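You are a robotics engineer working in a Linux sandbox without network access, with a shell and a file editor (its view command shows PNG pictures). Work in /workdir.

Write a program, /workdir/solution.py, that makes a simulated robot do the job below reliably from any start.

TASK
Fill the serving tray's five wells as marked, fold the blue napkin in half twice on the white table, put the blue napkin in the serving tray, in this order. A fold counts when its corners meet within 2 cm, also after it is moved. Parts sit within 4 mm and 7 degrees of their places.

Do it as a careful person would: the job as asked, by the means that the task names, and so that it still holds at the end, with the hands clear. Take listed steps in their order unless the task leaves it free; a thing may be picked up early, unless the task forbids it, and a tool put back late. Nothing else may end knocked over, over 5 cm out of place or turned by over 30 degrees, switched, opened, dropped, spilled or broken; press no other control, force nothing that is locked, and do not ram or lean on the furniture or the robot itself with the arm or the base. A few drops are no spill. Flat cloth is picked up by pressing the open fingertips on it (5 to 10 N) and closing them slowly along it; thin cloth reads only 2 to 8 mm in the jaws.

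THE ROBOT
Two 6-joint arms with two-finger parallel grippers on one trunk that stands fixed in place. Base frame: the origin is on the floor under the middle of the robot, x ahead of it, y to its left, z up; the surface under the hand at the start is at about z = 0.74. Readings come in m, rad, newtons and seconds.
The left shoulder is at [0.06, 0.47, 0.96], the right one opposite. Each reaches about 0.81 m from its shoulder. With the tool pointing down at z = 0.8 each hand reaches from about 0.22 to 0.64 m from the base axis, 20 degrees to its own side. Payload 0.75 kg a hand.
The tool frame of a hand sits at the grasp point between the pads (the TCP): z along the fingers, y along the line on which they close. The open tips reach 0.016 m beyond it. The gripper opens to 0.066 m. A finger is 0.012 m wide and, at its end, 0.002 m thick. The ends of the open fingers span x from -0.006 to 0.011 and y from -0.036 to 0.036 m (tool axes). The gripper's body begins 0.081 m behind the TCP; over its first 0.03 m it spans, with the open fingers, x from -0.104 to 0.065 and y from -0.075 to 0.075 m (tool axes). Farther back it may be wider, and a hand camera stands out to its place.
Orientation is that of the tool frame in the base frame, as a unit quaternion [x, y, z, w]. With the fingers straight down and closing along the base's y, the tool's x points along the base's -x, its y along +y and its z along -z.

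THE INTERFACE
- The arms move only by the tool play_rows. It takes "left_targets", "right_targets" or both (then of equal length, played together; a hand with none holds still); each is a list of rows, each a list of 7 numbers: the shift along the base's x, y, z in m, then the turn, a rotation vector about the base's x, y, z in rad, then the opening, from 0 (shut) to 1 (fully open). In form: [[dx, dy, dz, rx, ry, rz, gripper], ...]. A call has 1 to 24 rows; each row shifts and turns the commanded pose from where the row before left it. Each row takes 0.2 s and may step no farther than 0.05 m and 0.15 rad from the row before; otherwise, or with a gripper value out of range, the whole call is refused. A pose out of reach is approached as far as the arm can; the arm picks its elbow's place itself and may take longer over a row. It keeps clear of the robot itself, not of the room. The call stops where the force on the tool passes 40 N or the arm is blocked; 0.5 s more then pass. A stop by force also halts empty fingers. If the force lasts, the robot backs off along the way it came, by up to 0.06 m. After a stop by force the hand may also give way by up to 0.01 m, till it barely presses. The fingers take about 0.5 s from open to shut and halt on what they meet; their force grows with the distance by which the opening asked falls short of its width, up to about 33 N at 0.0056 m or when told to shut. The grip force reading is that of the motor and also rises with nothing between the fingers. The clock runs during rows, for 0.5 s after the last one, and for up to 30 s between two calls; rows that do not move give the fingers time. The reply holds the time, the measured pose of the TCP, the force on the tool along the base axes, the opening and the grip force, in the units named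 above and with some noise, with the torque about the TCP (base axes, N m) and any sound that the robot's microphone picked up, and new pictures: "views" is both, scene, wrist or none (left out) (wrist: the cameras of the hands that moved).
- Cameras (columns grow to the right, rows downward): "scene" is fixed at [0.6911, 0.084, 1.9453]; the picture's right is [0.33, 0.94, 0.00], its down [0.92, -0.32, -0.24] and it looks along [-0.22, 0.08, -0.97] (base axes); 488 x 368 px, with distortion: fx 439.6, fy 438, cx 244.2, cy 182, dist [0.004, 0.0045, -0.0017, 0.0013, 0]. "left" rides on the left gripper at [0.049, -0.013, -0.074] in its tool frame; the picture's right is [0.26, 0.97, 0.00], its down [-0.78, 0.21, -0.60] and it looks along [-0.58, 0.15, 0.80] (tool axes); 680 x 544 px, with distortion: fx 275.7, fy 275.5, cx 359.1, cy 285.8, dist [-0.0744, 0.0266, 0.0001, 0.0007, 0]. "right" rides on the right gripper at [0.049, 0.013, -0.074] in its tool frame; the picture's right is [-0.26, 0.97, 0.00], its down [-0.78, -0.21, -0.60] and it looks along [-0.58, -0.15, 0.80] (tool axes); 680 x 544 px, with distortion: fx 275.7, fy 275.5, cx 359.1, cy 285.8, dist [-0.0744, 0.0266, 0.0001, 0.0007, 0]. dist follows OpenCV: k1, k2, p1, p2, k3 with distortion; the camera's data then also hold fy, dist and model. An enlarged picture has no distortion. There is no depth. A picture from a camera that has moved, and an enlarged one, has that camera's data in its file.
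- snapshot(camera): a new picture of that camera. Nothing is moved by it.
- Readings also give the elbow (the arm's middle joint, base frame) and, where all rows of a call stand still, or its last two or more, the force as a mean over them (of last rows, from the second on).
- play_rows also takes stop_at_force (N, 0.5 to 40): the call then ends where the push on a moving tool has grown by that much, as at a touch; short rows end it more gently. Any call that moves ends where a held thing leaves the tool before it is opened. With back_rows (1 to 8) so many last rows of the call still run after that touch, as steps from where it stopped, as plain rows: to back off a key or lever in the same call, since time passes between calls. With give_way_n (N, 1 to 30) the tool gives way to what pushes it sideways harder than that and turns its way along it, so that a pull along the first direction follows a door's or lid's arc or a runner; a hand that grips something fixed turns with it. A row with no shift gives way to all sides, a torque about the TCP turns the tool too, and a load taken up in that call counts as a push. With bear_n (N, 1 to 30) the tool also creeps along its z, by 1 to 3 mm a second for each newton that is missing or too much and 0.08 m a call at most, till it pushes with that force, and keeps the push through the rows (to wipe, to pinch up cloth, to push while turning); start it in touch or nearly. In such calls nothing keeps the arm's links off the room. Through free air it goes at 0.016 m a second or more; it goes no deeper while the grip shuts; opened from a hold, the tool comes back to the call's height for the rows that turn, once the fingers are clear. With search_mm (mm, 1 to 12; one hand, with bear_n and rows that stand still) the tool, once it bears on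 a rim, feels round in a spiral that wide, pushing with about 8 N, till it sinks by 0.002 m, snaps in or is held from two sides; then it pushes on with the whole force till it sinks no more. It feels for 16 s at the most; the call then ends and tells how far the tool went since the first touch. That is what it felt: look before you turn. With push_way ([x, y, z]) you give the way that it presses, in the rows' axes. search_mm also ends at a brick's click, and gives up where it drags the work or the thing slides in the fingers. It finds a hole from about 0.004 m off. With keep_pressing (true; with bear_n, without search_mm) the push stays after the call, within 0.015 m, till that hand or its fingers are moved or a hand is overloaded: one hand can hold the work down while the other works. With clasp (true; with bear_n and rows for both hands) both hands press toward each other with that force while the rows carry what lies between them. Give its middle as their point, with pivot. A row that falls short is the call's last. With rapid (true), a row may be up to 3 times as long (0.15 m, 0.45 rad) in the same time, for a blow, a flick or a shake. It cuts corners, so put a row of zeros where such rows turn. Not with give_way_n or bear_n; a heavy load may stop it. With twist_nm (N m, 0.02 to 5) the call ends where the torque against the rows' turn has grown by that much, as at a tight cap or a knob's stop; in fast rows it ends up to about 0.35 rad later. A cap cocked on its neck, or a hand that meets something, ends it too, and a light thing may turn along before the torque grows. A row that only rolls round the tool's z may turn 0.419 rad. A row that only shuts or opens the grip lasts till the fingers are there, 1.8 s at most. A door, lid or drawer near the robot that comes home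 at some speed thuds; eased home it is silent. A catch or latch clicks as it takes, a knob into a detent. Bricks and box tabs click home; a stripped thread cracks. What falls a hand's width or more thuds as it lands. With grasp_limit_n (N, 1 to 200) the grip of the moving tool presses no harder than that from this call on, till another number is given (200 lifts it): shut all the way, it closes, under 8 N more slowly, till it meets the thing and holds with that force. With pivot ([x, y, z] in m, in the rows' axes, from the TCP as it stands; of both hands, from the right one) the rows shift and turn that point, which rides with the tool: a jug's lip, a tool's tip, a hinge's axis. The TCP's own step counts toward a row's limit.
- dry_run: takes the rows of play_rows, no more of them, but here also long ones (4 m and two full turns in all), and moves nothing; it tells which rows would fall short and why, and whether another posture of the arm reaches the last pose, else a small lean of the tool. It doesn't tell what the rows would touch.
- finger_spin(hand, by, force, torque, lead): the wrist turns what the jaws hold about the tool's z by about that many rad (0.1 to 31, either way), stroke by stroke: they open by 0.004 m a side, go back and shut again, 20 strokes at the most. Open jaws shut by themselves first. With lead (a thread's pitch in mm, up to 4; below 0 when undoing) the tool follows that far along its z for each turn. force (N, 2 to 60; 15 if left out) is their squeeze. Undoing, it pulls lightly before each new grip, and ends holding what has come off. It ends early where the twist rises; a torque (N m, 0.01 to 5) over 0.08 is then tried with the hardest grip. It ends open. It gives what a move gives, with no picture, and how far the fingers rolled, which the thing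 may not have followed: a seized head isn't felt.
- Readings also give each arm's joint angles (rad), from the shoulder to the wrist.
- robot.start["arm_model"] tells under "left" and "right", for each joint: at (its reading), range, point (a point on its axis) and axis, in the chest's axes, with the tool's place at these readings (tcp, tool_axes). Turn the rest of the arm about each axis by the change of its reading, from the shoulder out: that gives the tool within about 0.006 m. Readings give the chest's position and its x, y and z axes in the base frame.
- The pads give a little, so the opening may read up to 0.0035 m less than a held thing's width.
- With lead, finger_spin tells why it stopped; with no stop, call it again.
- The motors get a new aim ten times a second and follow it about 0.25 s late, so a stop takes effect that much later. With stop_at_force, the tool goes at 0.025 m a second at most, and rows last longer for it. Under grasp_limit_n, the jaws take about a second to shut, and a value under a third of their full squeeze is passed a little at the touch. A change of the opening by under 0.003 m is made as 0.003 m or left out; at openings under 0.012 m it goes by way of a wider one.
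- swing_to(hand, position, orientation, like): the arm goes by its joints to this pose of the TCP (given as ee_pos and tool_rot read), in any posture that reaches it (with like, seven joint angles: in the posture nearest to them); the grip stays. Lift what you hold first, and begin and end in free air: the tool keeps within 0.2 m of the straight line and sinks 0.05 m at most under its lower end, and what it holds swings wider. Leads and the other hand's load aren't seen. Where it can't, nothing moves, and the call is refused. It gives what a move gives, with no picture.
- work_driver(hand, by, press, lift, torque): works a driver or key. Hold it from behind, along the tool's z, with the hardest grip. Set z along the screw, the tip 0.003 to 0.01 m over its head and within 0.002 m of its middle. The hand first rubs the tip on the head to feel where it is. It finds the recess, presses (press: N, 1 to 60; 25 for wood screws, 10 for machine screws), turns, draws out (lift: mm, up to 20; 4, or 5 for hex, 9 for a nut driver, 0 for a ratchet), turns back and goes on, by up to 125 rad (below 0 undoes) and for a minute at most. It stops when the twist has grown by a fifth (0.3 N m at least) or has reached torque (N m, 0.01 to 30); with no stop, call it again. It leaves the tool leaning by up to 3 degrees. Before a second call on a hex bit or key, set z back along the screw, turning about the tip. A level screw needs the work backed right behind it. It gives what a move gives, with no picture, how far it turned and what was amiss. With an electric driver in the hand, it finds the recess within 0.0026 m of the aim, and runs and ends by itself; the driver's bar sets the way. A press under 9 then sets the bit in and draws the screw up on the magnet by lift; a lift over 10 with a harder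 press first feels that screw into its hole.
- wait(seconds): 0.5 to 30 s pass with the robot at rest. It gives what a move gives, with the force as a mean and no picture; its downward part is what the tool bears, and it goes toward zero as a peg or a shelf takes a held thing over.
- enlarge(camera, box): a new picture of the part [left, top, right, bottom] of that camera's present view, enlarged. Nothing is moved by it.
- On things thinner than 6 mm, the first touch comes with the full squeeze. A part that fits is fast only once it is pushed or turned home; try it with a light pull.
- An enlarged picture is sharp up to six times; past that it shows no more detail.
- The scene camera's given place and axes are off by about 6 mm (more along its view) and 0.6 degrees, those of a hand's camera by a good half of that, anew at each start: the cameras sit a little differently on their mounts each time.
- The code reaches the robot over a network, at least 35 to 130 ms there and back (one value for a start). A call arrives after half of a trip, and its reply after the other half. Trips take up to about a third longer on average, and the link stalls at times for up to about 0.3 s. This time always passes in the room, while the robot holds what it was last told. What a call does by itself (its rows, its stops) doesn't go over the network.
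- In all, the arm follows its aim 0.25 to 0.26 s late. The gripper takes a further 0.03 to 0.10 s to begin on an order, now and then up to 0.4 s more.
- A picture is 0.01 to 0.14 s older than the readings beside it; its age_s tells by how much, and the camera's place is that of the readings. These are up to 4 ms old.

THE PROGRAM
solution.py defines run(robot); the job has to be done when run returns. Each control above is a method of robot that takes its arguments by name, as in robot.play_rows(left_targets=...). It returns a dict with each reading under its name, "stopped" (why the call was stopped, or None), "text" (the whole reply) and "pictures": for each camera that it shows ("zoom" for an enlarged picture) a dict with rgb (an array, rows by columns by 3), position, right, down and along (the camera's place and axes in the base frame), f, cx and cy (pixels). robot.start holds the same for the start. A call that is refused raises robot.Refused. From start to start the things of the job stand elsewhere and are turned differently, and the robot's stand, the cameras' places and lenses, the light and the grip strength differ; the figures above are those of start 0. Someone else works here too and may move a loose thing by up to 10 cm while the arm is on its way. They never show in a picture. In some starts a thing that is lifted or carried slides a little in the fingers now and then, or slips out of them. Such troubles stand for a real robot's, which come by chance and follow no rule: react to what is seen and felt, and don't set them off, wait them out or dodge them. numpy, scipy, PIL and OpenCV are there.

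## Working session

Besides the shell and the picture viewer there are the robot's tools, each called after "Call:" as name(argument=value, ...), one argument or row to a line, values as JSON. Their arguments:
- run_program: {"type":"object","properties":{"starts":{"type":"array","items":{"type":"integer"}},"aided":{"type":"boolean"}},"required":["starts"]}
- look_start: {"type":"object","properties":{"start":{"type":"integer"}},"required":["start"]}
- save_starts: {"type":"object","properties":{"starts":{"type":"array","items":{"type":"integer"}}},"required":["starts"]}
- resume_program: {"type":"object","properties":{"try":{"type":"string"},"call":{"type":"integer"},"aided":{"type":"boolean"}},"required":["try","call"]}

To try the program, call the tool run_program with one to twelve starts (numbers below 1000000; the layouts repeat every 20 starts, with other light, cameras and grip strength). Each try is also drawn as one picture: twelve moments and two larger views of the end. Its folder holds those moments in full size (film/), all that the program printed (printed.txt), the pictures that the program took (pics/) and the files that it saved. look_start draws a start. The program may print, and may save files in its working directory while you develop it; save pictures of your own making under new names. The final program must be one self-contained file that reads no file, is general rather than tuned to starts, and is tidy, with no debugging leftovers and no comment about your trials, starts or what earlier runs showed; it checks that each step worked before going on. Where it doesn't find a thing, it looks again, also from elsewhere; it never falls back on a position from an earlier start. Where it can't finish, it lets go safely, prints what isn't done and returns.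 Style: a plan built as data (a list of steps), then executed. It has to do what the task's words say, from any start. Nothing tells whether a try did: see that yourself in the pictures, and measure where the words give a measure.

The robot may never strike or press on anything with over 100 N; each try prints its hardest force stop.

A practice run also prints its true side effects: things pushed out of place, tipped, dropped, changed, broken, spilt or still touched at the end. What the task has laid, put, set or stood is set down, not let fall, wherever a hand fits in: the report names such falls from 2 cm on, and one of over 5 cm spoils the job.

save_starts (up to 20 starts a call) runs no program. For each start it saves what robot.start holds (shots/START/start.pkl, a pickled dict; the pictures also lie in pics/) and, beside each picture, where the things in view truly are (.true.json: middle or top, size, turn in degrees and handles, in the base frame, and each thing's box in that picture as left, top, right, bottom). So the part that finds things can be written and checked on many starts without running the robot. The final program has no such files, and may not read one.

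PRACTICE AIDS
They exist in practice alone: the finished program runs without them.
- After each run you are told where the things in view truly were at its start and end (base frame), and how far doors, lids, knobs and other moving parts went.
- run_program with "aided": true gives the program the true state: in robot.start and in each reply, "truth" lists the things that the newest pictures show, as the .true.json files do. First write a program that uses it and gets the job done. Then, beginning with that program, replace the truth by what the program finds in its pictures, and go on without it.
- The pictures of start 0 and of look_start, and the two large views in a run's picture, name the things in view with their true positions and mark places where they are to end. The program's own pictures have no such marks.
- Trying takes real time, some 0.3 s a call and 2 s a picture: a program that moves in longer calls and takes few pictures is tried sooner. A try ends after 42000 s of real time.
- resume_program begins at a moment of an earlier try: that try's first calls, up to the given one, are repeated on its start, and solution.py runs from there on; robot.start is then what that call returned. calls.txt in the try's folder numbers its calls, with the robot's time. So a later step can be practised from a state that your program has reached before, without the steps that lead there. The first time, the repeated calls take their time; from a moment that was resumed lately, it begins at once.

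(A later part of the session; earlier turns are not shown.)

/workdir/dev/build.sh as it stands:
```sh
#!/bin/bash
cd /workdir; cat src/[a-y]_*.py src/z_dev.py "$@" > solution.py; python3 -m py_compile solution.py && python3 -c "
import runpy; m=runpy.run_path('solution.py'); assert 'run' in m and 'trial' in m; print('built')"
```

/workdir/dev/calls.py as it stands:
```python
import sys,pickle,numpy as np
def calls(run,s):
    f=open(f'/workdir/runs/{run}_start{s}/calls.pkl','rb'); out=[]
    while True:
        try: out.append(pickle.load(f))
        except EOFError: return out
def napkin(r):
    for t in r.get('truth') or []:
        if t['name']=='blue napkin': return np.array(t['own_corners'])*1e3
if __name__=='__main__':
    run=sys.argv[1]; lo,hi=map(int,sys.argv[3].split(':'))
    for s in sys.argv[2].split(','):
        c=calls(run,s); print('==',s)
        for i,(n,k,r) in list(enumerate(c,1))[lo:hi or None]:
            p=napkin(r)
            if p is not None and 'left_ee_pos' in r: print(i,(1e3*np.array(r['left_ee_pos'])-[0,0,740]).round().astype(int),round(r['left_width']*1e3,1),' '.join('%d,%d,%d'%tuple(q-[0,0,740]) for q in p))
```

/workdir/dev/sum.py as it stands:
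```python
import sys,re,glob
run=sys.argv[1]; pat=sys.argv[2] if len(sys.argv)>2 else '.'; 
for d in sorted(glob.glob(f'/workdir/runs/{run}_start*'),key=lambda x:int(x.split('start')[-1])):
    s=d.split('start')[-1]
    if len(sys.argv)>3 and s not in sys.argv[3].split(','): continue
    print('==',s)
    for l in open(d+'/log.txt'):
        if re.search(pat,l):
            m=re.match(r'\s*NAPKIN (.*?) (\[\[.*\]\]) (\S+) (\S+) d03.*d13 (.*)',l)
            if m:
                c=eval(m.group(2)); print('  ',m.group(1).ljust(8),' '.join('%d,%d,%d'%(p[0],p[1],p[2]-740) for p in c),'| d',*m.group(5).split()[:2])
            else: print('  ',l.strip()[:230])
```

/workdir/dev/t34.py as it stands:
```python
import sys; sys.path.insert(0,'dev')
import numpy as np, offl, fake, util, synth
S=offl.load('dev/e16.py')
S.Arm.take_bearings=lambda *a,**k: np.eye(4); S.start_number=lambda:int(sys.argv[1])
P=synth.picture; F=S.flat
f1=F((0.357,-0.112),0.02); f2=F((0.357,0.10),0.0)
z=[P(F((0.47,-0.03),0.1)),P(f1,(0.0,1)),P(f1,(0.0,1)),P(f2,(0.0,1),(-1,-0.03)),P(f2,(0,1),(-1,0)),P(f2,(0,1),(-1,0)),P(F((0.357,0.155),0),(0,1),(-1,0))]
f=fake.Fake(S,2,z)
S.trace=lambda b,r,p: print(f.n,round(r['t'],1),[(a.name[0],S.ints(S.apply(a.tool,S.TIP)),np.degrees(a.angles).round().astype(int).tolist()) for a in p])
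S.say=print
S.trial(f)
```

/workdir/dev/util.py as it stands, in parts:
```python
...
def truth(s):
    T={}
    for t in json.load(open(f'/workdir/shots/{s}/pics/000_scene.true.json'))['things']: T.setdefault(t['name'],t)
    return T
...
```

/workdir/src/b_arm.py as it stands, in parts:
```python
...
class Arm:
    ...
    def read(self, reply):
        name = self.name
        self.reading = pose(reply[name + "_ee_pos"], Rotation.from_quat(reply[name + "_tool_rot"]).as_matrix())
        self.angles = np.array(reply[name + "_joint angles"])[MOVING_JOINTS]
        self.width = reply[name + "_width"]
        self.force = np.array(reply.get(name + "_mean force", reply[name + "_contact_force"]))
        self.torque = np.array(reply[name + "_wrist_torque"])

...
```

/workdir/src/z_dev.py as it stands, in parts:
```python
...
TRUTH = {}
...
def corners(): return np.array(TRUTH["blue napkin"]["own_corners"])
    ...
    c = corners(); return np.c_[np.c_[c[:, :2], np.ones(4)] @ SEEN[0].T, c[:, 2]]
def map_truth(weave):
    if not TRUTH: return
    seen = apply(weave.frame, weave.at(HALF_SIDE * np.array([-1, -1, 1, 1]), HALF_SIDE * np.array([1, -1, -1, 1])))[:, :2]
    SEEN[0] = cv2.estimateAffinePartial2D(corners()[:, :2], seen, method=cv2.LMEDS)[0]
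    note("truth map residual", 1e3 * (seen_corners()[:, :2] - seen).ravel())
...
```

```bash
cd /workdir && python3 - <<'EOF'
s=open('src/z_dev.py').read()
s=s.replace("cv2.estimateAffinePartial2D(corners()[:, :2], seen, method=cv2.LMEDS)[0]","similar(corners()[:, :2], seen)")
s=s.replace("def map_truth(weave):","""def similar(a, b):
    a, b = a @ [1, 1j], b @ [1, 1j]; k = np.vdot(a - a.mean(), b - b.mean()) / np.vdot(a - a.mean(), a - a.mean()); t = b.mean() - k * a.mean()
    return np.array([[k.real, -k.imag, t.real], [k.imag, k.real, t.imag]])
def map_truth(weave):""")
open('src/z_dev.py','w').write(s)
s=open('dev/t34.py').read()
s=s.replace("S.say=print","S.say=print; S.TRUTH['blue napkin']=util.truth(2)['blue napkin']")
open('dev/t34.py','w').write(s)
EOF
python3 dev/t34.py 1 2>&1 | cut -c1-200 | grep -v "^[0-9]" | tail -32; dev/build.sh dev/e16.py
```

```text
SPREAD lifted 515 [[-211, 349, 1], [-180, -13, 1], [180, 13, 1], [147, 374, 1]] at [490, -210] top 0.743 1.0
    hands 58 [-122, -2, -1] [-126.  -54.   -2.] [-31.  55.  51.]
AT drawn tip off [-46, 223, 198] corners from goal [[-266, 215, 1], [-227, -146, 1], [132, -113, 1], [92, 247, 1]] top 0.743 w 2.0
    hands 57 [-120, 1, -8] [-123.  -41.    4.] [-69.  22.  93.]
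AT low tip off [-40, 66, 77] corners from goal [[-266, 215, 1], [-227, -146, 1], [132, -113, 1], [92, 247, 1]] top 0.743 w 2.0
    hands 57 [-120, -1, -6] [-123.  -38.    5.] [-101.   20.  125.]
AT laid tip off [-41, 33, 17] corners from goal [[-266, 215, 1], [-227, -146, 1], [132, -113, 1], [92, 247, 1]] top 0.743 w 2.0
    NAPKIN opened [[270, 125, 741], [247, -237, 741], [606, -266, 741], [628, 96, 741]] 0.743 1.0 d03 d12 d01 d23 d02 d13 359 360 363 363 516 506
SPREAD right off 515 [[-218, 344, 1], [-179, -16, 1], [179, 16, 1], [139, 377, 1]] at [490, -210] top 0.743 1.0
    NAPKIN opened [[270, 125, 741], [247, -237, 741], [606, -266, 741], [628, 96, 741]] 0.743 1.0 d03 d12 d01 d23 d02 d13 359 360 363 363 516 506
SPREAD left off 515 [[-218, 344, 1], [-179, -16, 1], [179, 16, 1], [139, 377, 1]] at [490, -210] top 0.743 1.0
KIND 0.04
SPREAD before low 515 [[-218, 344, 1], [-179, -16, 1], [179, 16, 1], [139, 377, 1]] at [490, -210] top 0.743 1.0
    stack [448, 10] [180, 180]
    hover left [ 0.1 -0.6  0.8] [-0.7  0.8  0.4]
    pressed left [-2.3  1.7  1. ] [-0.1  1.5  0.4]
    closed left [-2.3  1.7  1. ] WIDTH 2.0
    NAPKIN closed [[270, 125, 741], [247, -237, 741], [606, -266, 741], [628, 96, 741]] 0.743 1.0 d03 d12 d01 d23 d02 d13 359 360 363 363 516 506
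SPREAD up 515 [[-218, 344, 1], [-179, -16, 1], [179, 16, 1], [139, 377, 1]] at [490, -210] top 0.743 1.0
SPREAD down 515 [[-218, 344, 1], [-179, -16, 1], [179, 16, 1], [139, 377, 1]] at [490, -210] top 0.743 1.0
    NAPKIN opened [[270, 125, 741], [247, -237, 741], [606, -266, 741], [628, 96, 741]] 0.743 1.0 d03 d12 d01 d23 d02 d13 359 360 363 363 516 506
SPREAD after low 515 [[-218, 344, 1], [-179, -16, 1], [179, 16, 1], [139, 377, 1]] at [490, -210] top 0.743 1.0
SPREAD before high 515 [[-218, 344, 1], [-179, -16, 1], [179, 16, 1], [139, 377, 1]] at [490, -210] top 0.743 1.0
    stack [448, 65] [180, 179]
    hover left [ 0.  -0.6  0.6] [-0.8  0.7  0.5]
    pressed left [-2.5  1.6  1.1] [-0.2  1.4  0.5]
    closed left [-2.5  1.6  1. ] WIDTH 2.0
    NAPKIN closed [[270, 125, 741], [247, -237, 741], [606, -266, 741], [628, 96, 741]] 0.743 1.0 d03 d12 d01 d23 d02 d13 359 360 363 363 516 506
SPREAD up 515 [[-218, 344, 1], [-179, -16, 1], [179, 16, 1], [139, 377, 1]] at [490, -210] top 0.743 1.0
SPREAD down 515 [[-218, 344, 1], [-179, -16, 1], [179, 16, 1], [139, 377, 1]] at [490, -210] top 0.743 1.0
    NAPKIN opened [[270, 125, 741], [247, -237, 741], [606, -266, 741], [628, 96, 741]] 0.743 1.0 d03 d12 d01 d23 d02 d13 359 360 363 363 516 506
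SPREAD after high 515 [[-218, 344, 1], [-179, -16, 1], [179, 16, 1], [139, 377, 1]] at [490, -210] top 0.743 1.0
built
```

Call:
run_program(
  starts=[1,2,3,5,7,8,9,10,11,12,15,19],
  aided=true,
)

```text
start 1: the program ran to its end; ended at 21 s after 9 calls; force stops 0; side effects: tt napkin is still touched; picture: runs/031_start1/film.png
truly, at the start (base frame, m): serving tray middle [0.503, 0.396, 0.756], turned -98.0 degrees; juice glass middle [0.481, 0.313, 0.786], turned -98.0 degrees; green dip pot middle [0.393, 0.371, 0.769], turned -98.0 degrees; yellow butter pot middle [0.407, 0.47, 0.767], turned -98.0 degrees; white salt shaker middle [0.506, 0.492, 0.773], turned -98.0 degrees; black pepper shaker middle [0.494, 0.407, 0.773], turned -98.0 degrees; blue napkin middle [0.485, -0.081, 0.74], its own corners [[0.329, 0.131, 0.741], [0.28, -0.227, 0.741], [0.633, -0.286, 0.741], [0.685, 0.074, 0.741]], 100% lying open; white table top [0.52, 0.13, 0.74], turned -90.0 degrees; serving tray top [0.462, 0.402, 0.746], turned -98.0 degrees
truly, at the end (base frame, m): serving tray middle [0.503, 0.396, 0.756], turned -98.0 degrees; juice glass middle [0.481, 0.313, 0.786], turned -98.0 degrees; green dip pot middle [0.393, 0.371, 0.769], turned -98.0 degrees; yellow butter pot middle [0.407, 0.47, 0.767], turned -98.0 degrees; white salt shaker middle [0.506, 0.492, 0.773], turned -98.0 degrees; black pepper shaker middle [0.494, 0.407, 0.773], turned -98.0 degrees; blue napkin middle [0.48, -0.073, 0.745], its own corners [[0.367, 0.149, 0.741], [0.268, -0.199, 0.741], [0.616, -0.279, 0.741], [0.66, 0.081, 0.741]], 95% lying open; white table top [0.52, 0.13, 0.74], turned -90.0 degrees; serving tray top [0.462, 0.402, 0.746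], turned -98.0 degrees; sauce caddy middle [0.475, -0.535, 0.758], turned -90.0 degrees; sauce caddy leaflet middle [0.694, -0.585, 0.873], turned -90.0 degrees

start 2: the program ran to its end; ended at 26 s after 9 calls; force stops 0; side effects: tt napkin is still touched; picture: runs/031_start2/film.png
truly, at the start (base frame, m): serving tray middle [0.565, 0.343, 0.756], turned -88.0 degrees; juice glass middle [0.557, 0.258, 0.786], turned -88.0 degrees; green dip pot middle [0.461, 0.3, 0.769], turned -88.0 degrees; yellow butter pot middle [0.458, 0.4, 0.767], turned -88.0 degrees; white salt shaker middle [0.552, 0.438, 0.773], turned -88.0 degrees; black pepper shaker middle [0.554, 0.353, 0.773], turned -88.0 degrees; blue napkin middle [0.442, -0.074, 0.74], its own corners [[0.27, 0.125, 0.741], [0.247, -0.237, 0.741], [0.606, -0.266, 0.741], [0.628, 0.096, 0.741]], 100% lying open; white table top [0.52, 0.13, 0.74], turned -90.0 degrees; serving tray top [0.523, 0.342, 0.746], turned -88.0 degrees
truly, at the end (base frame, m): serving tray middle [0.565, 0.343, 0.756], turned -88.0 degrees; juice glass middle [0.557, 0.258, 0.786], turned -88.0 degrees; green dip pot middle [0.461, 0.3, 0.769], turned -88.0 degrees; yellow butter pot middle [0.458, 0.4, 0.767], turned -88.0 degrees; white salt shaker middle [0.552, 0.438, 0.773], turned -88.0 degrees; black pepper shaker middle [0.554, 0.353, 0.773], turned -88.0 degrees; blue napkin middle [0.429, -0.068, 0.745], its own corners [[0.292, 0.141, 0.741], [0.231, -0.217, 0.741], [0.587, -0.258, 0.741], [0.591, 0.105, 0.741]], 95% lying open; white table top [0.52, 0.13, 0.74], turned -90.0 degrees; serving tray top [0.523, 0.342, 0.746], turned -88.0 degrees; red screw cap middle [0.28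, -0.428, 0.757], turned 0.0 degrees; white dripper middle [0.355, -0.501, 0.76], turned 0.0 degrees; dripper stand middle [0.355, -0.525, 0.748], turned -90.0 degrees; sauce caddy middle [0.475, -0.535, 0.758], turned -90.0 degrees; white dripper middle [0.355, -0.549, 0.76], turned 0.0 degrees; blue screw cap middle [0.28, -0.558, 0.757], turned 0.0 degrees; white dripper middle [0.355, -0.597, 0.76], turned 0.0 degrees

start 3: the program ran to its end; ended at 21 s after 9 calls; force stops 0; side effects: none; picture: runs/031_start3/film.png
truly, at the start (base frame, m): serving tray middle [0.558, 0.372, 0.756], turned -77.0 degrees; juice glass middle [0.567, 0.287, 0.786], turned -77.0 degrees; green dip pot middle [0.464, 0.31, 0.769], turned -77.0 degrees; yellow butter pot middle [0.442, 0.408, 0.767], turned -77.0 degrees; white salt shaker middle [0.527, 0.463, 0.773], turned -77.0 degrees; black pepper shaker middle [0.546, 0.38, 0.773], turned -77.0 degrees; blue napkin middle [0.495, -0.02, 0.74], its own corners [[0.311, 0.169, 0.741], [0.309, -0.194, 0.741], [0.67, -0.203, 0.741], [0.672, 0.161, 0.741]], 100% lying open; white table top [0.57, 0.13, 0.74], turned -90.0 degrees; serving tray top [0.517, 0.363, 0.746], turned -77.0 degrees
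truly, at the end (base frame, m): serving tray middle [0.558, 0.372, 0.756], turned -77.0 degrees; juice glass middle [0.567, 0.287, 0.786], turned -77.0 degrees; green dip pot middle [0.464, 0.31, 0.769], turned -77.0 degrees; yellow butter pot middle [0.442, 0.408, 0.767], turned -77.0 degrees; white salt shaker middle [0.527, 0.463, 0.773], turned -77.0 degrees; black pepper shaker middle [0.546, 0.38, 0.773], turned -77.0 degrees; blue napkin middle [0.478, -0.019, 0.74], its own corners [[0.298, 0.17, 0.741], [0.296, -0.194, 0.741], [0.65, -0.201, 0.741], [0.651, 0.162, 0.741]], 100% lying open; white table top [0.57, 0.13, 0.74], turned -90.0 degrees; serving tray top [0.517, 0.363, 0.746], turned -77.0 degrees; white dripper middle [0.405, -0.453, 0.76], turned 0.0 degrees; red screw cap middle [0.33, -0.428, 0.757], turned 0.0 degrees; white dripper middle [0.405, -0.501, 0.76], turned 0.0 degrees; yellow screw cap middle [0.33, -0.493, 0.757], turned 0.0 degrees; sauce caddy middle [0.525, -0.535, 0.758], turned -90.0 degrees; dripper stand middle [0.405, -0.525, 0.748], turned -90.0 degrees; white dripper middle [0.405, -0.549, 0.76], turned 0.0 degrees

start 5: the program ran to its end; ended at 21 s after 9 calls; force stops 0; side effects: tt napkin is still touched; picture: runs/031_start5/film.png
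truly, at the start (base frame, m): serving tray middle [0.476, 0.392, 0.756], turned 81.0 degrees; juice glass middle [0.499, 0.475, 0.786], turned 81.0 degrees; green dip pot middle [0.586, 0.416, 0.769], turned 81.0 degrees; yellow butter pot middle [0.57, 0.317, 0.767], turned 81.0 degrees; white salt shaker middle [0.471, 0.297, 0.773], turned 81.0 degrees; black pepper shaker middle [0.484, 0.381, 0.773], turned 81.0 degrees; blue napkin middle [0.479, -0.053, 0.74], its own corners [[0.296, 0.136, 0.741], [0.293, -0.227, 0.741], [0.653, -0.236, 0.741], [0.656, 0.127, 0.741]], 100% lying open; white table top [0.57, 0.13, 0.74], turned -90.0 degrees; serving tray top [0.517, 0.386, 0.746], turned 81.0 degrees
truly, at the end (base frame, m): serving tray middle [0.476, 0.392, 0.756], turned 81.0 degrees; juice glass middle [0.499, 0.475, 0.786], turned 81.0 degrees; green dip pot middle [0.586, 0.416, 0.769], turned 81.0 degrees; yellow butter pot middle [0.57, 0.317, 0.767], turned 81.0 degrees; white salt shaker middle [0.471, 0.297, 0.773], turned 81.0 degrees; black pepper shaker middle [0.484, 0.381, 0.773], turned 81.0 degrees; blue napkin middle [0.467, -0.042, 0.747], its own corners [[0.336, 0.163, 0.741], [0.275, -0.195, 0.741], [0.631, -0.223, 0.741], [0.604, 0.138, 0.741]], 91% lying open; white table top [0.57, 0.13, 0.74], turned -90.0 degrees; serving tray top [0.517, 0.386, 0.746], turned 81.0 degrees; sauce caddy middle [0.525, -0.535, 0.758], turned -90.0 degrees

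start 7: the program ran to its end; ended at 26 s after 9 calls; force stops 0; side effects: tt napkin is still touched; picture: runs/031_start7/film.png
truly, at the start (base frame, m): serving tray middle [0.461, 0.385, 0.756], turned 177.0 degrees; juice glass middle [0.377, 0.399, 0.786], turned 177.0 degrees; green dip pot middle [0.427, 0.492, 0.769], turned 177.0 degrees; yellow butter pot middle [0.526, 0.487, 0.767], turned 177.0 degrees; white salt shaker middle [0.557, 0.39, 0.773], turned 177.0 degrees; black pepper shaker middle [0.472, 0.394, 0.773], turned 177.0 degrees; blue napkin middle [0.481, -0.078, 0.74], its own corners [[0.306, 0.119, 0.741], [0.288, -0.244, 0.741], [0.647, -0.268, 0.741], [0.665, 0.094, 0.741]], 100% lying open; white table top [0.57, 0.13, 0.74], turned -90.0 degrees; serving tray top [0.463, 0.426, 0.746], turned 177.0 degrees
truly, at the end (base frame, m): serving tray middle [0.461, 0.385, 0.756], turned 177.0 degrees; juice glass middle [0.377, 0.399, 0.786], turned 177.0 degrees; green dip pot middle [0.427, 0.492, 0.769], turned 177.0 degrees; yellow butter pot middle [0.526, 0.487, 0.767], turned 177.0 degrees; white salt shaker middle [0.557, 0.39, 0.773], turned 177.0 degrees; black pepper shaker middle [0.472, 0.394, 0.773], turned 177.0 degrees; blue napkin middle [0.473, -0.072, 0.745], its own corners [[0.34, 0.14, 0.741], [0.272, -0.217, 0.741], [0.626, -0.266, 0.741], [0.639, 0.098, 0.741]], 96% lying open; white table top [0.57, 0.13, 0.74], turned -90.0 degrees; red screw cap middle [0.33, -0.428, 0.757], turned 0.0 degrees; sauce caddy middle [0.525, -0.535, 0.758], turned -90.0 degrees; sauce caddy leaflet middle [0.744, -0.585, 0.873], turned -90.0 degrees

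start 8: the program ran to its end; ended at 20 s after 9 calls; force stops 0; side effects: tt napkin is still touched; picture: runs/031_start8/film.png
truly, at the start (base frame, m): serving tray middle [0.453, 0.354, 0.756], turned -94.0 degrees; juice glass middle [0.437, 0.27, 0.786], turned -94.0 degrees; green dip pot middle [0.346, 0.321, 0.769], turned -94.0 degrees; yellow butter pot middle [0.352, 0.421, 0.767], turned -94.0 degrees; white salt shaker middle [0.449, 0.45, 0.773], turned -94.0 degrees; black pepper shaker middle [0.444, 0.365, 0.773], turned -94.0 degrees; blue napkin middle [0.424, -0.084, 0.74], its own corners [[0.265, 0.126, 0.741], [0.219, -0.234, 0.741], [0.575, -0.287, 0.741], [0.621, 0.074, 0.741]], 100% lying open; white table top [0.52, 0.08, 0.74], turned -90.0 degrees; serving tray top [0.412, 0.357, 0.746], turned -94.0 degrees
truly, at the end (base frame, m): serving tray middle [0.453, 0.354, 0.756], turned -94.0 degrees; juice glass middle [0.437, 0.27, 0.786], turned -94.0 degrees; green dip pot middle [0.346, 0.321, 0.769], turned -94.0 degrees; yellow butter pot middle [0.352, 0.421, 0.767], turned -94.0 degrees; white salt shaker middle [0.449, 0.45, 0.773], turned -94.0 degrees; black pepper shaker middle [0.444, 0.365, 0.773], turned -94.0 degrees; blue napkin middle [0.415, -0.07, 0.747], its own corners [[0.31, 0.149, 0.741], [0.208, -0.201, 0.741], [0.554, -0.269, 0.741], [0.571, 0.092, 0.741]], 91% lying open; white table top [0.52, 0.08, 0.74], turned -90.0 degrees; serving tray top [0.412, 0.357, 0.746], turned -94.0 degrees; red screw cap middle [0.28, -0.478, 0.757], turned 0.0 degrees; white dripper middle [0.355, -0.503, 0.76], turned 0.0 degrees; white dripper middle [0.355, -0.551, 0.76], turned 0.0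 degrees; yellow screw cap middle [0.28, -0.543, 0.757], turned 0.0 degrees; dripper stand middle [0.355, -0.575, 0.748], turned -90.0 degrees; sauce caddy middle [0.475, -0.585, 0.758], turned -90.0 degrees; white dripper middle [0.355, -0.647, 0.76], turned 0.0 degrees

start 9: the program ran to its end; ended at 20 s after 9 calls; force stops 0; side effects: tt napkin is still touched; picture: runs/031_start9/film.png
truly, at the start (base frame, m): serving tray middle [0.446, 0.347, 0.756], turned -91.0 degrees; juice glass middle [0.434, 0.262, 0.786], turned -91.0 degrees; green dip pot middle [0.34, 0.309, 0.769], turned -91.0 degrees; yellow butter pot middle [0.342, 0.409, 0.767], turned -91.0 degrees; white salt shaker middle [0.438, 0.442, 0.773], turned -91.0 degrees; black pepper shaker middle [0.436, 0.357, 0.773], turned -91.0 degrees; blue napkin middle [0.462, -0.107, 0.74], its own corners [[0.293, 0.095, 0.741], [0.264, -0.267, 0.741], [0.623, -0.302, 0.741], [0.651, 0.06, 0.741]], 100% lying open; white table top [0.52, 0.08, 0.74], turned -90.0 degrees; serving tray top [0.405, 0.348, 0.746], turned -91.0 degrees
truly, at the end (base frame, m): serving tray middle [0.446, 0.347, 0.756], turned -91.0 degrees; juice glass middle [0.434, 0.262, 0.786], turned -91.0 degrees; green dip pot middle [0.34, 0.309, 0.769], turned -91.0 degrees; yellow butter pot middle [0.342, 0.409, 0.767], turned -91.0 degrees; white salt shaker middle [0.438, 0.442, 0.773], turned -91.0 degrees; black pepper shaker middle [0.436, 0.357, 0.773], turned -91.0 degrees; blue napkin middle [0.456, -0.103, 0.745], its own corners [[0.33, 0.113, 0.741], [0.25, -0.242, 0.741], [0.602, -0.302, 0.741], [0.628, 0.061, 0.741]], 95% lying open; white table top [0.52, 0.08,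 0.74], turned -90.0 degrees; serving tray top [0.405, 0.348, 0.746], turned -91.0 degrees; red screw cap middle [0.28, -0.478, 0.757], turned 0.0 degrees; sauce caddy middle [0.475, -0.585, 0.758], turned -90.0 degrees; dripper stand middle [0.355, -0.575, 0.748], turned -90.0 degrees; sauce caddy leaflet middle [0.694, -0.635, 0.873], turned -90.0 degrees

start 10: the program ran to its end; ended at 21 s after 9 calls; force stops 0; side effects: tt napkin is still touched; picture: runs/031_start10/film.png
truly, at the start (base frame, m): serving tray middle [0.608, 0.373, 0.756], turned -12.0 degrees; juice glass middle [0.69, 0.347, 0.786], turned -12.0 degrees; green dip pot middle [0.627, 0.263, 0.769], turned -12.0 degrees; yellow butter pot middle [0.529, 0.283, 0.767], turned -12.0 degrees; white salt shaker middle [0.513, 0.383, 0.773], turned -12.0 degrees; black pepper shaker middle [0.597, 0.366, 0.773], turned -12.0 degrees; blue napkin middle [0.506, -0.069, 0.74], its own corners [[0.336, 0.132, 0.741], [0.309, -0.229, 0.741], [0.667, -0.263, 0.741], [0.695, 0.099, 0.741]], 100% lying open; white table top [0.57, 0.13, 0.74], turned -90.0 degrees; serving tray top [0.6, 0.333, 0.746], turned -12.0 degrees
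truly, at the end (base frame, m): serving tray middle [0.608, 0.373, 0.756], turned -12.0 degrees; juice glass middle [0.69, 0.347, 0.786], turned -12.0 degrees; green dip pot middle [0.627, 0.263, 0.769], turned -12.0 degrees; yellow butter pot middle [0.529, 0.283, 0.767], turned -12.0 degrees; white salt shaker middle [0.513, 0.383, 0.773], turned -12.0 degrees; black pepper shaker middle [0.597, 0.366, 0.773], turned -12.0 degrees; blue napkin middle [0.504, -0.053, 0.746], its own corners [[0.402, 0.165, 0.748], [0.297, -0.183, 0.741], [0.649, -0.249, 0.741], [0.665, 0.113, 0.741]], 90% lying open; white table top [0.57, 0.13, 0.74], turned -90.0 degrees; serving tray top [0.6, 0.333, 0.746], turned -12.0 degrees; sauce caddy middle [0.525, -0.535, 0.758], turned -90.0 degrees; sauce caddy leaflet middle [0.744, -0.585, 0.873], turned -90.0 degrees

start 11: the program ran to its end; ended at 21 s after 9 calls; force stops 0; side effects: none; picture: runs/031_start11/film.png
truly, at the start (base frame, m): serving tray middle [0.527, 0.384, 0.756], turned 85.0 degrees; juice glass middle [0.544, 0.468, 0.786], turned 85.0 degrees; green dip pot middle [0.635, 0.415, 0.769], turned 85.0 degrees; yellow butter pot middle [0.627, 0.316, 0.767], turned 85.0 degrees; white salt shaker middle [0.529, 0.289, 0.773], turned 85.0 degrees; black pepper shaker middle [0.536, 0.373, 0.773], turned 85.0 degrees; blue napkin middle [0.467, -0.003, 0.74], its own corners [[0.259, 0.158, 0.741], [0.308, -0.202, 0.741], [0.665, -0.159, 0.741], [0.616, 0.201, 0.741]], 100% lying open; white table top [0.52, 0.18, 0.74], turned -90.0 degrees; serving tray top [0.569, 0.381, 0.746], turned 85.0 degrees
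truly, at the end (base frame, m): serving tray middle [0.527, 0.384, 0.756], turned 85.0 degrees; juice glass middle [0.544, 0.468, 0.786], turned 85.0 degrees; green dip pot middle [0.635, 0.415, 0.769], turned 85.0 degrees; yellow butter pot middle [0.627, 0.316, 0.767], turned 85.0 degrees; white salt shaker middle [0.529, 0.289, 0.773], turned 85.0 degrees; black pepper shaker middle [0.536, 0.373, 0.773], turned 85.0 degrees; blue napkin middle [0.45, -0.007, 0.74], its own corners [[0.244, 0.154, 0.741], [0.296, -0.206, 0.741], [0.647, -0.162, 0.741], [0.594, 0.198, 0.741]], 100% lying open; white table top [0.52, 0.18, 0.74], turned -90.0 degrees; serving tray top [0.569, 0.381, 0.746], turned 85.0 degrees; white dripper middle [0.355, -0.403, 0.76], turned 0.0 degrees; red screw cap middle [0.28, -0.378, 0.757], turned 0.0 degrees; sauce caddy middle [0.475, -0.485, 0.758], turned -90.0 degrees; dripper stand middle [0.355, -0.475, 0.748], turned -90.0 degrees; yellow screw cap middle [0.28, -0.443, 0.757], turned 0.0 degrees; blue screw cap middle [0.28, -0.508, 0.757], turned 0.0 degrees; sauce caddy leaflet middle [0.694, -0.535, 0.873], turned -90.0 degrees

start 12: the program ran to its end; ended at 21 s after 9 calls; force stops 0; side effects: tt napkin is still touched; picture: runs/031_start12/film.png
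truly, at the start (base frame, m): serving tray middle [0.477, 0.351, 0.756], turned -92.0 degrees; juice glass middle [0.464, 0.266, 0.786], turned -92.0 degrees; green dip pot middle [0.37, 0.315, 0.769], turned -92.0 degrees; yellow butter pot middle [0.374, 0.415, 0.767], turned -92.0 degrees; white salt shaker middle [0.47, 0.446, 0.773], turned -92.0 degrees; black pepper shaker middle [0.467, 0.361, 0.773], turned -92.0 degrees; blue napkin middle [0.453, -0.127, 0.74], its own corners [[0.232, 0.016, 0.741], [0.311, -0.338, 0.741], [0.664, -0.266, 0.741], [0.585, 0.088, 0.741]], 100% lying open; white table top [0.52, 0.08, 0.74], turned -90.0 degrees; serving tray top [0.435, 0.353, 0.746], turned -92.0 degrees
truly, at the end (base frame, m): serving tray middle [0.477, 0.351, 0.756], turned -92.0 degrees; juice glass middle [0.464, 0.266, 0.786], turned -92.0 degrees; green dip pot middle [0.37, 0.315, 0.769], turned -92.0 degrees; yellow butter pot middle [0.374, 0.415, 0.767], turned -92.0 degrees; white salt shaker middle [0.47, 0.446, 0.773], turned -92.0 degrees; black pepper shaker middle [0.467, 0.361, 0.773], turned -92.0 degrees; blue napkin middle [0.444, -0.115, 0.745], its own corners [[0.283, 0.065, 0.741], [0.281, -0.299, 0.741], [0.638, -0.264, 0.741], [0.553, 0.089, 0.741]], 92% lying open; white table top [0.52, 0.08, 0.74], turned -90.0 degrees; serving tray top [0.435, 0.353, 0.746], turned -92.0 degrees; red screw cap middle [0.28, -0.478, 0.757], turned 0.0 degrees; sauce caddy middle [0.475, -0.585, 0.758], turned -90.0 degrees; dripper stand middle [0.355, -0.575, 0.748], turned -90.0 degrees; yellow screw cap middle [0.28, -0.543, 0.757], turned 0.0 degrees; sauce caddy leaflet middle [0.694, -0.635, 0.873], turned -90.0 degrees

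start 15: the program ran to its end; ended at 23 s after 9 calls; force stops 0; side effects: tt napkin is still touched; picture: runs/031_start15/film.png
truly, at the start (base frame, m): serving tray middle [0.538, 0.354, 0.756], turned 87.0 degrees; juice glass middle [0.553, 0.438, 0.786], turned 87.0 degrees; green dip pot middle [0.645, 0.388, 0.769], turned 87.0 degrees; yellow butter pot middle [0.639, 0.288, 0.767], turned 87.0 degrees; white salt shaker middle [0.543, 0.258, 0.773], turned 87.0 degrees; black pepper shaker middle [0.547, 0.343, 0.773], turned 87.0 degrees; blue napkin middle [0.495, -0.02, 0.74], its own corners [[0.311, 0.169, 0.741], [0.309, -0.194, 0.741], [0.67, -0.203, 0.741], [0.672, 0.161, 0.741]], 100% lying open; white table top [0.57, 0.13, 0.74], turned -90.0 degrees; serving tray top [0.579, 0.351, 0.746], turned 87.0 degrees
truly, at the end (base frame, m): serving tray middle [0.538, 0.354, 0.756], turned 87.0 degrees; juice glass middle [0.553, 0.438, 0.786], turned 87.0 degrees; green dip pot middle [0.645, 0.388, 0.769], turned 87.0 degrees; yellow butter pot middle [0.639, 0.288, 0.767], turned 87.0 degrees; white salt shaker middle [0.543, 0.258, 0.773], turned 87.0 degrees; black pepper shaker middle [0.547, 0.343, 0.773], turned 87.0 degrees; blue napkin middle [0.486, -0.013, 0.746], its own corners [[0.346, 0.193, 0.741], [0.291, -0.166, 0.741], [0.648, -0.199, 0.741], [0.64, 0.165, 0.741]], 95% lying open; white table top [0.57, 0.13, 0.74], turned -90.0 degrees; serving tray top [0.579, 0.351, 0.746], turned 87.0 degrees; sauce caddy middle [0.525, -0.535, 0.758], turned -90.0 degrees

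start 19: the program ran to its end; ended at 33 s after 9 calls; force stops 0; side effects: tt napkin is still touched; picture: runs/031_start19/film.png
truly, at the start (base frame, m): serving tray middle [0.567, 0.369, 0.756], turned 71.0 degrees; juice glass middle [0.604, 0.446, 0.786], turned 71.0 degrees; green dip pot middle [0.679, 0.372, 0.769], turned 71.0 degrees; yellow butter pot middle [0.646, 0.278, 0.767], turned 71.0 degrees; white salt shaker middle [0.545, 0.276, 0.773], turned 71.0 degrees; black pepper shaker middle [0.573, 0.356, 0.773], turned 71.0 degrees; blue napkin middle [0.527, -0.059, 0.74], its own corners [[0.355, 0.141, 0.741], [0.331, -0.221, 0.741], [0.69, -0.252, 0.741], [0.714, 0.11, 0.741]], 100% lying open; white table top [0.57, 0.13, 0.74], turned -90.0 degrees; serving tray top [0.606, 0.356, 0.746], turned 71.0 degrees
truly, at the end (base frame, m): serving tray middle [0.567, 0.369, 0.756], turned 71.0 degrees; juice glass middle [0.604, 0.446, 0.786], turned 71.0 degrees; green dip pot middle [0.679, 0.372, 0.769], turned 71.0 degrees; yellow butter pot middle [0.646, 0.278, 0.767], turned 71.0 degrees; white salt shaker middle [0.545, 0.276, 0.773], turned 71.0 degrees; black pepper shaker middle [0.573, 0.356, 0.773], turned 71.0 degrees; blue napkin middle [0.517, -0.052, 0.745], its own corners [[0.378, 0.156, 0.741], [0.32, -0.202, 0.741], [0.674, -0.243, 0.741], [0.68, 0.121, 0.741]], 95% lying open; white table top [0.57, 0.13, 0.74], turned -90.0 degrees; serving tray top [0.606, 0.356, 0.746], turned 71.0 degrees; red screw cap middle [0.33, -0.428, 0.757], turned 0.0 degrees; sauce caddy middle [0.525, -0.535, 0.758], turned -90.0 degrees; dripper stand middle [0.405, -0.525, 0.748], turned -90.0 degrees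; yellow screw cap middle [0.33, -0.493, 0.757], turned 0.0 degrees; sauce caddy leaflet middle [0.744, -0.585, 0.873], turned -90.0 degrees
```

```bash
cd /workdir; for s in 1 3 9; do echo == $s; tail -n +2 runs/031_start$s/log.txt | cut -c1-230; done
```

```text
== 1
[1] t=4.0 (5) | l [ 240.4  557.7 1005.7] e[ 0.4 -2.3  5.7] F[5. 1. 2.] w66.0 | r [ 238.6 -497.9 1014.6] e[-1.4  2.1 14.6] F[4. 0. 2.] w66.0 
    truth map residual [ 0.7  0.2  1.1  0.5 -0.4 -2.2 -1.3  1.5]
[3] t=8.9 (10) | l [503.4  78.9 855.1] e[-1.1  1.   4.5] F[-10.   8.   1.] w45.8 | r [ 453.7 -251.6  866.9] e[ 0.8 -0.1 14.4] F[-7. -4.  1.] w47.0 
    bearings left 513 0.97 1.1 [ -0.9  -9.5   3.8 -13.5  21.5  19.8] [0. 0. 0.]
    bearings right 517 1.0 1.9 [ -6.3 -11.1   1.9  12.2   9.8 -77.2] [0. 0. 0.]
[4] t=10.6 (11) | l [501.2  63.9 783.5] e[ 1.2 -1.5  5.7] F[-6.  6.  2.] w45.8 | r [ 450.7 -251.5  789.5] e[ 0.5  1.5 11.9] F[-7. -4.  2.] w47.0 
[5] t=12.1 (12) | l [501.6  65.  768.9] e[ 1.3 -0.4  1.1] F[-5.  4.  3.] w45.8 
    hover left [ 1.6 -0.5  1.1] [-0.2  0.2 -0.2]
[6] t=13.7 (13) | r [ 450.9 -252.1  768.8] e[0.3 1.1 1.3] F[-7. -3.  2.] w47.0 
    hover right [0.4 1.1 1.3] [0.5 1.1 0.3]
[7] t=16.1 (21) | l [503.   63.7 760.8] e[ 1.4 -1.3 -8.1] F[-6.  5.  6.] w45.8 | r [ 453.2 -250.9  759.4] e[ 2.2  1.2 -9.3] F[-7. -4.  5.] w46.8 
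    pressed left [0.7 0.4 3. ] [ 0.2  0.5 -0.1]
    pressed right [-0.1  0.7  2. ] [0.2 1.5 0.4]
[8] t=19.5 (39) | l [504.   62.7 760.7] e[ 1.  -1.  -0.1] F[-7.  7.  8.] w2.2 | r [ 456.3 -250.   758.8] e[ 3.1  1.  -0.6] F[ 0. -0.  8.] w1.8 
    closed left [ 1.8 -0.7  2.9] WIDTH 2.2
    closed right [3.2 1.7 1.3] WIDTH 1.8
    NAPKIN closed [[356, 143, 741], [270, -209, 741], [612, -285, 741], [667, 74, 741]] 0.755 0.97 d03 d12 d01 d23 d02 d13 319 350 362 363 499 488
[9] t=20.8 (46) | l [503.4  62.  800.6] e[-0.7 -0.6  0. ] F[-0.  2. -5.] w2.2 | r [ 457.5 -249.6  800.5] e[1.1 0.5 1.6] F[ 0. -0. -5.] w0.0 
TROUBLE a pinch did not catch the napkin
== 3
[1] t=4.1 (3) | l [ 238.8  557.2 1004.6] e[-1.2 -2.8  4.6] F[4. 0. 3.] w66.0 | r [ 240.5 -500.9 1013.5] e[ 0.5 -0.9 13.5] F[ 2.  0. -1.] w66.0 
    truth map residual [ 0.8  0.5  0.1  0.5  0.8 -1.4 -1.8  0.5]
[3] t=9.0 (8) | l [486.4 118.6 857.6] e[ 0.4 -3.1  5.1] F[-5.  3.  0.] w46.0 | r [ 485.1 -188.9  865.9] e[-0.2  2.6 13.4] F[-7. -5.  0.] w46.0 
    bearings left 498 0.99 2.2 [-4.4 -6.   1.3 -3.1 35.2 83.2] [0. 0. 0.]
    bearings right 495 0.99 2.1 [ -6.   -6.9   0.1  15.3 -28.   66.5] [0. 0. 0.]
[4] t=10.7 (9) | l [485.3 125.3 782.7] e[1.8 1.6 5.5] F[ 1. -2.  3.] w46.0 | r [ 484.4 -193.4  786.2] e[ 1.7 -0.1  9. ] F[-9. -7.  2.] w46.0 
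[5] t=12.1 (10) | l [483.7 123.5 767.5] e[-0.2 -0.4 -0.1] F[-0. -1.  3.] w46.0 
    hover left [-0.1 -0.5 -0. ] [-1.1  0.7  0.4]
[6] t=13.7 (11) | r [ 483.4 -192.1  771.2] e[0.2 1.2 3.8] F[-8. -6.  3.] w46.0 
    hover right [0.3 1.3 3.7] [ 0.7  1.2 -0.2]
[7] t=16.0 (19) | l [485.  122.7 758.1] e[ 1.2 -0.8 -9.4] F[-2.  2.  6.] w45.8 | r [ 485.8 -190.2  758. ] e[  2.4   1.8 -13.3] F[-7. -5.  5.] w45.8 
    pressed left [-1.3  0.8  0.5] [-0.9  1.1  0.5]
    pressed right [0.  1.4 0.4] [ 0.5  1.5 -0.2]
[8] t=19.4 (35) | l [486.5 124.  757.9] e[ 1.6  1.3 -0.2] F[-4.  3.  7.] w0.0 | r [ 487.9 -189.7  757.4] e[ 2.1  0.5 -0.6] F[-6. -4.  7.] w0.0 
    closed left [0.3 2.1 0.3] WIDTH 0.0
    closed right [ 2.2  2.  -0.1] WIDTH 0.0
    NAPKIN closed [[298, 170, 741], [296, -194, 741], [650, -201, 741], [651, 162, 741]] 0.742 1.0 d03 d12 d01 d23 d02 d13 353 354 364 363 511 503
[9] t=20.6 (39) | l [487.2 123.2 798.8] e[ 0.7 -0.9  1.2] F[ 2. -1. -5.] w0.0 | r [ 490.6 -187.   798.9] e[2.8 2.6 1.6] F[ 4.  1. -4.] w0.0 
TROUBLE a pinch did not catch the napkin
== 9
[1] t=3.9 (4) | l [ 241.5  559.2 1006.5] e[ 1.5 -0.8  6.5] F[5. 1. 2.] w66.0 | r [ 240.4 -498.3 1013.1] e[ 0.4  1.7 13.1] F[ 1.  1. -4.] w66.0 
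    truth map residual [ 1.8  0.7 -0.2 -0.3  0.7 -1.3 -2.3  0.8]
[3] t=8.2 (9) | l [472.5  52.3 859.1] e[ 2.1 -0.1  6.8] F[-11.  11.   0.] w47.1 | r [ 447.2 -267.5  865.4] e[ 2.3  0.6 12.9] F[-6. -2.  0.] w47.1 
    bearings left 519 0.98 1.1 [  0.5  -0.6   1.4  -9.9  -3.4 -45. ] [0. 0. 0.]
    bearings right 527 0.99 1.3 [ -1.3   3.1   0.1  -6.8 -22.9  44.5] [0. 0. 0.]
[4] t=9.9 (10) | l [470.   47.6 782.6] e[ 2.2 -0.   4.8] F[-8.  9.  2.] w47.1 | r [ 441.9 -268.7  785.4] e[-0.3  1.1  8. ] F[0. 1. 4.] w47.1 
[5] t=11.3 (11) | l [469.4  46.2 770.6] e[ 1.4 -1.5  2.8] F[-1.  1.  2.] w47.1 
    hover left [ 1.5 -1.7  2.8] [-0.8  0.4  0.4]
[6] t=12.6 (12) | r [ 442.7 -269.5  769.6] e[ 0.3 -0.1  2.1] F[0. 2. 2.] w47.1 
    hover right [0.3 0.1 2.1] [ 0.2  0.8 -0.2]
[7] t=15.0 (19) | l [471.3  43.8 759.4] e[  1.9  -2.4 -11.2] F[-4.  4.  5.] w46.8 | r [ 444.2 -268.7  758. ] e[  1.5   0.7 -11.6] F[-1.  0.  5.] w46.5 
    pressed left [ 1.3 -1.9  1.6] [-0.7  0.5  0.5]
    pressed right [-1.1 -0.6  0.5] [ 0.   1.2 -0.3]
[8] t=18.4 (37) | l [472.5  42.4 759.1] e[ 1.2 -1.4 -0.3] F[ 2. -1.  7.] w5.0 | r [ 444.3 -270.4  757.7] e[ 0.1 -1.6 -0.3] F[-4. -2.  7.] w0.0 
    closed left [ 2.6 -3.4  1.3] WIDTH 5.0
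    closed right [-1.1 -2.3  0.2] WIDTH 0.0
    NAPKIN closed [[317, 107, 741], [254, -250, 741], [600, -305, 741], [634, 57, 741]] 0.755 0.97 d03 d12 d01 d23 d02 d13 321 350 363 364 500 489
[9] t=19.6 (44) | l [472.4  40.3 798.2] e[-0.1 -2.1 -0.9] F[-0.  0. -4.] w1.9 | r [ 445.5 -270.   798.3] e[1.3 0.5 0.7] F[-1.  0. -5.] w0.0 
TROUBLE a pinch did not catch the napkin
```

```bash
cd /workdir && python3 dev/sum.py 31 'closed (left|right)|pressed|TROUBLE' | cut -c1-150 | head -80; grep -n "def first_fold\|def fold1\|def pinch" -A32 dev/optb.py | head -90
```

```text
4:def first_fold(body, v):
5-    """hangs the napkin by the middles of its side edges and lays it down doubled; the left hand ends with its lower finger under it"""
6-    L, R = body.left, body.right
7-    park(body, (L, R), 0.8); c = look(body, "start"); w = Weave(c); map_truth(c)
8-    pts = {L: apply(w.frame, w.at(0, HALF_SIDE - v["inset"])), R: apply(w.frame, w.at(0, 0.018 - HALF_SIDE))}
9-    across = heading(pts[R] - pts[L]); spots = {}
10-    for a, yaw in ((L, across), (R, across + np.pi)):
11-        t = tip_at(pts[a], pointing_down(yaw, np.radians(v["beta"]) * (a is L))); spots[a] = a.leaning(t, t[:3, 1], 0.012)
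12-    if not pinch(body, c, {a: Grip(t, 0.047) for a, t in spots.items()}, 4): raise Trouble("FAILED pinch 1")
13-    origin = flat((pts[L] + pts[R]) / 2, across - np.pi / 2); half = np.linalg.norm(pts[L] - pts[R]) / 2
14-    end = flat(np.add((v["x"], v["y"] - half), (L.shift + R.shift)[:2] / 2), np.pi)
15-    length, roll, extra = 0.1575, np.radians(15), 0.03
16-    rel = {a: inverse(origin) @ t for a, t in spots.items()}
17-    def at(frame): return {a: a.leaning(frame @ rel[a], None, spare=0.012) for a in spots}
18-    def back(d, h, r=0.0): return end @ pose([-d, 0, h], turn([0, r, 0]))
19-    run = 1.18 * length + extra; high = length + 0.02
20-    top = raised(pose(origin[:3, 3] + [-0.02, 0, 0], origin), high); start = back(run, high, roll / 2)
21-    poses = [at(f) for f in [between(origin, top, 0.5), top] + [between(top, start, k / 4) for k in range(1, 5)]]
22-    body.move({a: [p[a] for p in poses] for a in spots}, step=0.025, rest=2); nap("hanging")
23-    frames = [start]
24-    for f in (back((run + extra) / 2, length / 2 + 0.017, roll * 0.75), back(extra, 0.014, roll), back(0, 0.004, roll)): frames += straight(frames[-1], f, 0.018)
25-    first = np.radians(v["first"]); frames = frames[1:]; tips = np.array([apply(at(f)[L], TIP) for f in frames]); cross = v["cross"]
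26-    last = L.reading_for(pan(tips[-1], first, 44, 0), -1); wrist = L.angles_for(last, -1)[3:]
27-    errors = apply(L.aim, TIP) - apply(at(start)[L], TIP), apply(last, TIP) - tips[-1]
28-    tips = tips + np.linspace(*errors, len(tips)); rights = [R.reading_for(at(f)[R]) for f in frames]
29-    note("wrist", np.degrees(L.angles), "->", np.degrees(wrist))
30-    here = [apply(L.aim, TIP)] * (10 - cross)
31-    way = L.wrist_way(L.angles_for(L.aim), [wrist[0], 0.2, wrist[2]], here + list(tips[:cross]))
32-    body.play({L: way + way[-1:], R: [R.aim] * len(here) + rights[:cross]}, views="wrist"); note("wrist", np.degrees(L.angles))
33-    tip = apply(way[-1], TIP); angles = L.angles_for(way[-1], 1)
34-    over = L.wrist_way(angles, [wrist[0], -0.2, wrist[2]], [tip] * 2)[-1]
35-    body.swing(L, over, -1); note("wrist", np.degrees(L.angles), 1e3 * (apply(L.reading, TIP) - tip)); nap("swung")
36-    way = L.wrist_way(L.angles_for(over, -1), wrist, tips[cross:])
```

```bash
cd /workdir && grep -n "^def pinch" -A40 runs/025_start9/solution.py | cut -c1-220 | head -70; grep -n "closed\|pressed\|^\[[4-9]\]" runs/025_start9/log.txt | head -14 | cut -c1-220; python3 dev/calls.py 25 9 5:9 | cut -c1-250 | head -40
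```

```text
811:def pinch(body, cloth, grips, force, tilt=0.9, via=None, lift=0.04, rows=11):
812-    body.move({a: (via or {}).get(a, []) + [a.leaning(raised(g.at(0), 0.08), g.tool[:3, 1], 0.004)] for a, g in grips.items()}, {a: g.opening for a, g in grips.items()}, rest=1, views="wrist")
813-    for a in grips: a.take_bearings(body.hand_view(a), lambda eye: cloth.edges)
814-    goals = {}
815-    for a, g in grips.items():
816-        t = g.at(0); out = level(a.bearing(t[:3, 3]))
817-        goals[a] = nudged(t, np.r_[UP * g.hover - (0.0015 + 0.00045 * force) * out, np.radians(tilt) * np.cross(UP, out)], apply(t, TIP))
818-    body.settle(goals, within=(0.0015, 0.006), tries=3)
819-    body.grip({a: g.opening for a, g in grips.items()}, rows=10, bear_n=force, push_way=DOWN, views="wrist")
820-    for a, g in grips.items():
821-        t = g.at(0); e = gap(t, a.tool); note("pressed", a.name, 1e3 * e[:3], np.degrees(e[3:]))
822-    ways, widths = {}, {}
823-    for a, g in grips.items():
824-        widths[a] = list(np.linspace(g.opening, 0.013, rows + 1)[1:]) + [0.0] * 4
825-        ways[a] = [nudged(a.aim, gap(g.at(0), g.at(1 - w / g.opening))) @ pose([0.001 * ((i + 1) % 2), 0, 0]) for i, w in enumerate(widths[a])]
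826-    body.play(ways, widths, bear_n=force, push_way=DOWN, views="wrist")
827-    for a, g in grips.items():
828-        e = gap(g.at(1), a.tool); note("closed", a.name, 1e3 * e[:3], np.degrees(e[3:]), "WIDTH", round(a.width * 1e3, 1))
829-    nap("closed")
830-    body.move({a: raised(a.tool, lift) for a in grips}, step=0.02, rest=1, views="wrist")
831-    for a in grips: a.aim = a.reading
832-    return all(a.width > 0.0012 for a in grips)
833-def carry(body, spots, origin, end, length, roll, extra=0.03, over=0.0, ratio=1.18, release=0.02, taut=0.0, hook=None, rolling=False, ridge=0.022):
834-    rel = {a: inverse(origin) @ t for a, t in spots.items()}
835-    rel = {a: pose(t[:3, 3] + [0, np.sign(t[1, 3]) * taut / 2, 0], t) for a, t in rel.items()}
836-    def at(frame): return {a: a.leaning(frame @ rel[a], frame[:3, 1] if rolling else None, spare=0.012) for a in spots}
837-    def go(frames, step, **k):
838-        poses = [at(f) for f in frames]; body.move({a: [p[a] for p in poses] for a in spots}, step=step, **k)
839-    def back(d, h, r=0.0): return end @ pose([-d, 0, h], turn([0, r, 0]))
840-    run = ratio * length + extra; high = length + 0.02 + over
841-    top = raised(pose(origin[:3, 3] + [-0.02, 0, 0], origin), high); start = back(run, high, roll / 2)
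842-    go([between(origin, top, 0.5), top] + [between(top, start, k / 4) for k in range(1, 5)], 0.025, rest=2, views="both"); nap("hanging")
843-    if hook: hook()
844-    down = [back(run, length + 0.02, roll / 2)] * (over > 0)
845-    go(down + [back((run + extra) / 2, length / 2 + 0.017, roll * 0.75), back(extra, 0.014, roll), back(0, 0.004, roll)], 0.018, rest=1)
846-    for a in spots: a.aim = a.reading
847-    go([back(0, 0.012, roll)], 0.02, rest=1, views="both"); nap("laid")
848-    for a in spots: a.aim = a.reading
849-    body.grip({a: release for a in spots})
850-    go([back(-ridge, 0.018, roll / 2), back(-ridge - 0.008, 0.05), back(-0.02, 0.1)], 0.015, views="wrist")
851-def run(robot):
9:[4] t=11.4 (52) | l [466.3  52.6 765.6] F[-5.6  6.1  2. ] T[ 5.  4. -7.] w47.1 | r [ 437.4 -272.8  776.4] F[-6.8 -3.6  3.1] T[3. 6. 1.] w48.0 
12:[5] t=13.0 (67) | l [465.4  48.5 767.4] F[-9.   9.5  2. ] T[-1.  6. -5.] w47.1 | r [ 441.7 -269.8  769. ] F[-6.6 -2.6  2.8] T[ 3. 12.  4.] w48.0 
15:[6] t=14.6 (74) | l [468.1  47.1 772. ] F[-9.8 10.8  2.7] T[ 0. 10. -4.] w47.1 | r [ 444.4 -268.4  770.4] F[-0.3 -1.7  1.6] T[-2.  6.  3.] w48.0 
18:[7] t=17.1 (133) | l [471.   44.7 759.1] F[-9.1  9.1  5.3] T[13. 11.  0.] w47.1 | r [ 446.  -267.5  757.3] F[-3.7 -2.6  5.3] T[ 5.  4. -1.] w45.3 
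19:    pressed left [ 1.2 -0.8  1.2] [-0.1 -0.3  0. ]
20:    pressed right [ 1.1  0.6 -0.2] [-0.1  0.  -0.1]
21:[8] t=20.8 (243) | l [471.3  42.8 759.3] F[-8.1  8.2  7.1] T[-4. -5.  1.] w1.9 | r [ 446.9 -266.2  757.7] F[-0.7  0.   6.6] T[-3.  4.  3.] w5.0 
22:    closed left [ 1.5 -2.7  1.5] [-0.5 -0.2  0.2] WIDTH 1.9
23:    closed right [2.  1.9 0.2] [ 0.  -0.5 -0.1] WIDTH 5.0
24:    NAPKIN closed [[315, 92, 741], [287, -270, 741], [607, -302, 741], [635, 60, 741]] 0.756 0.92 d03 d12 d01 d23 d02 d13 322 322 363 363 490 480
25:[9] t=22.0 (285) | l [464.7  48.7 775. ] F[ 0.3  0.  -5.4] T[-11.  -6.  -5.] w1.9 | r [ 440.3 -268.9  783.2] F[ 1.3  2.  -6. ] T[ 0. -6. -2.] w1.9 Traceback (most recent call last):
  File "/workdir/dev/calls.py", line 13, in <module>
    c=calls(run,s); print('==',s)
  File "/workdir/dev/calls.py", line 3, in calls
    f=open(f'/workdir/runs/{run}_start{s}/calls.pkl','rb'); out=[]
FileNotFoundError: [Errno 2] No such file or directory: '/workdir/runs/25_start9/calls.pkl'
```

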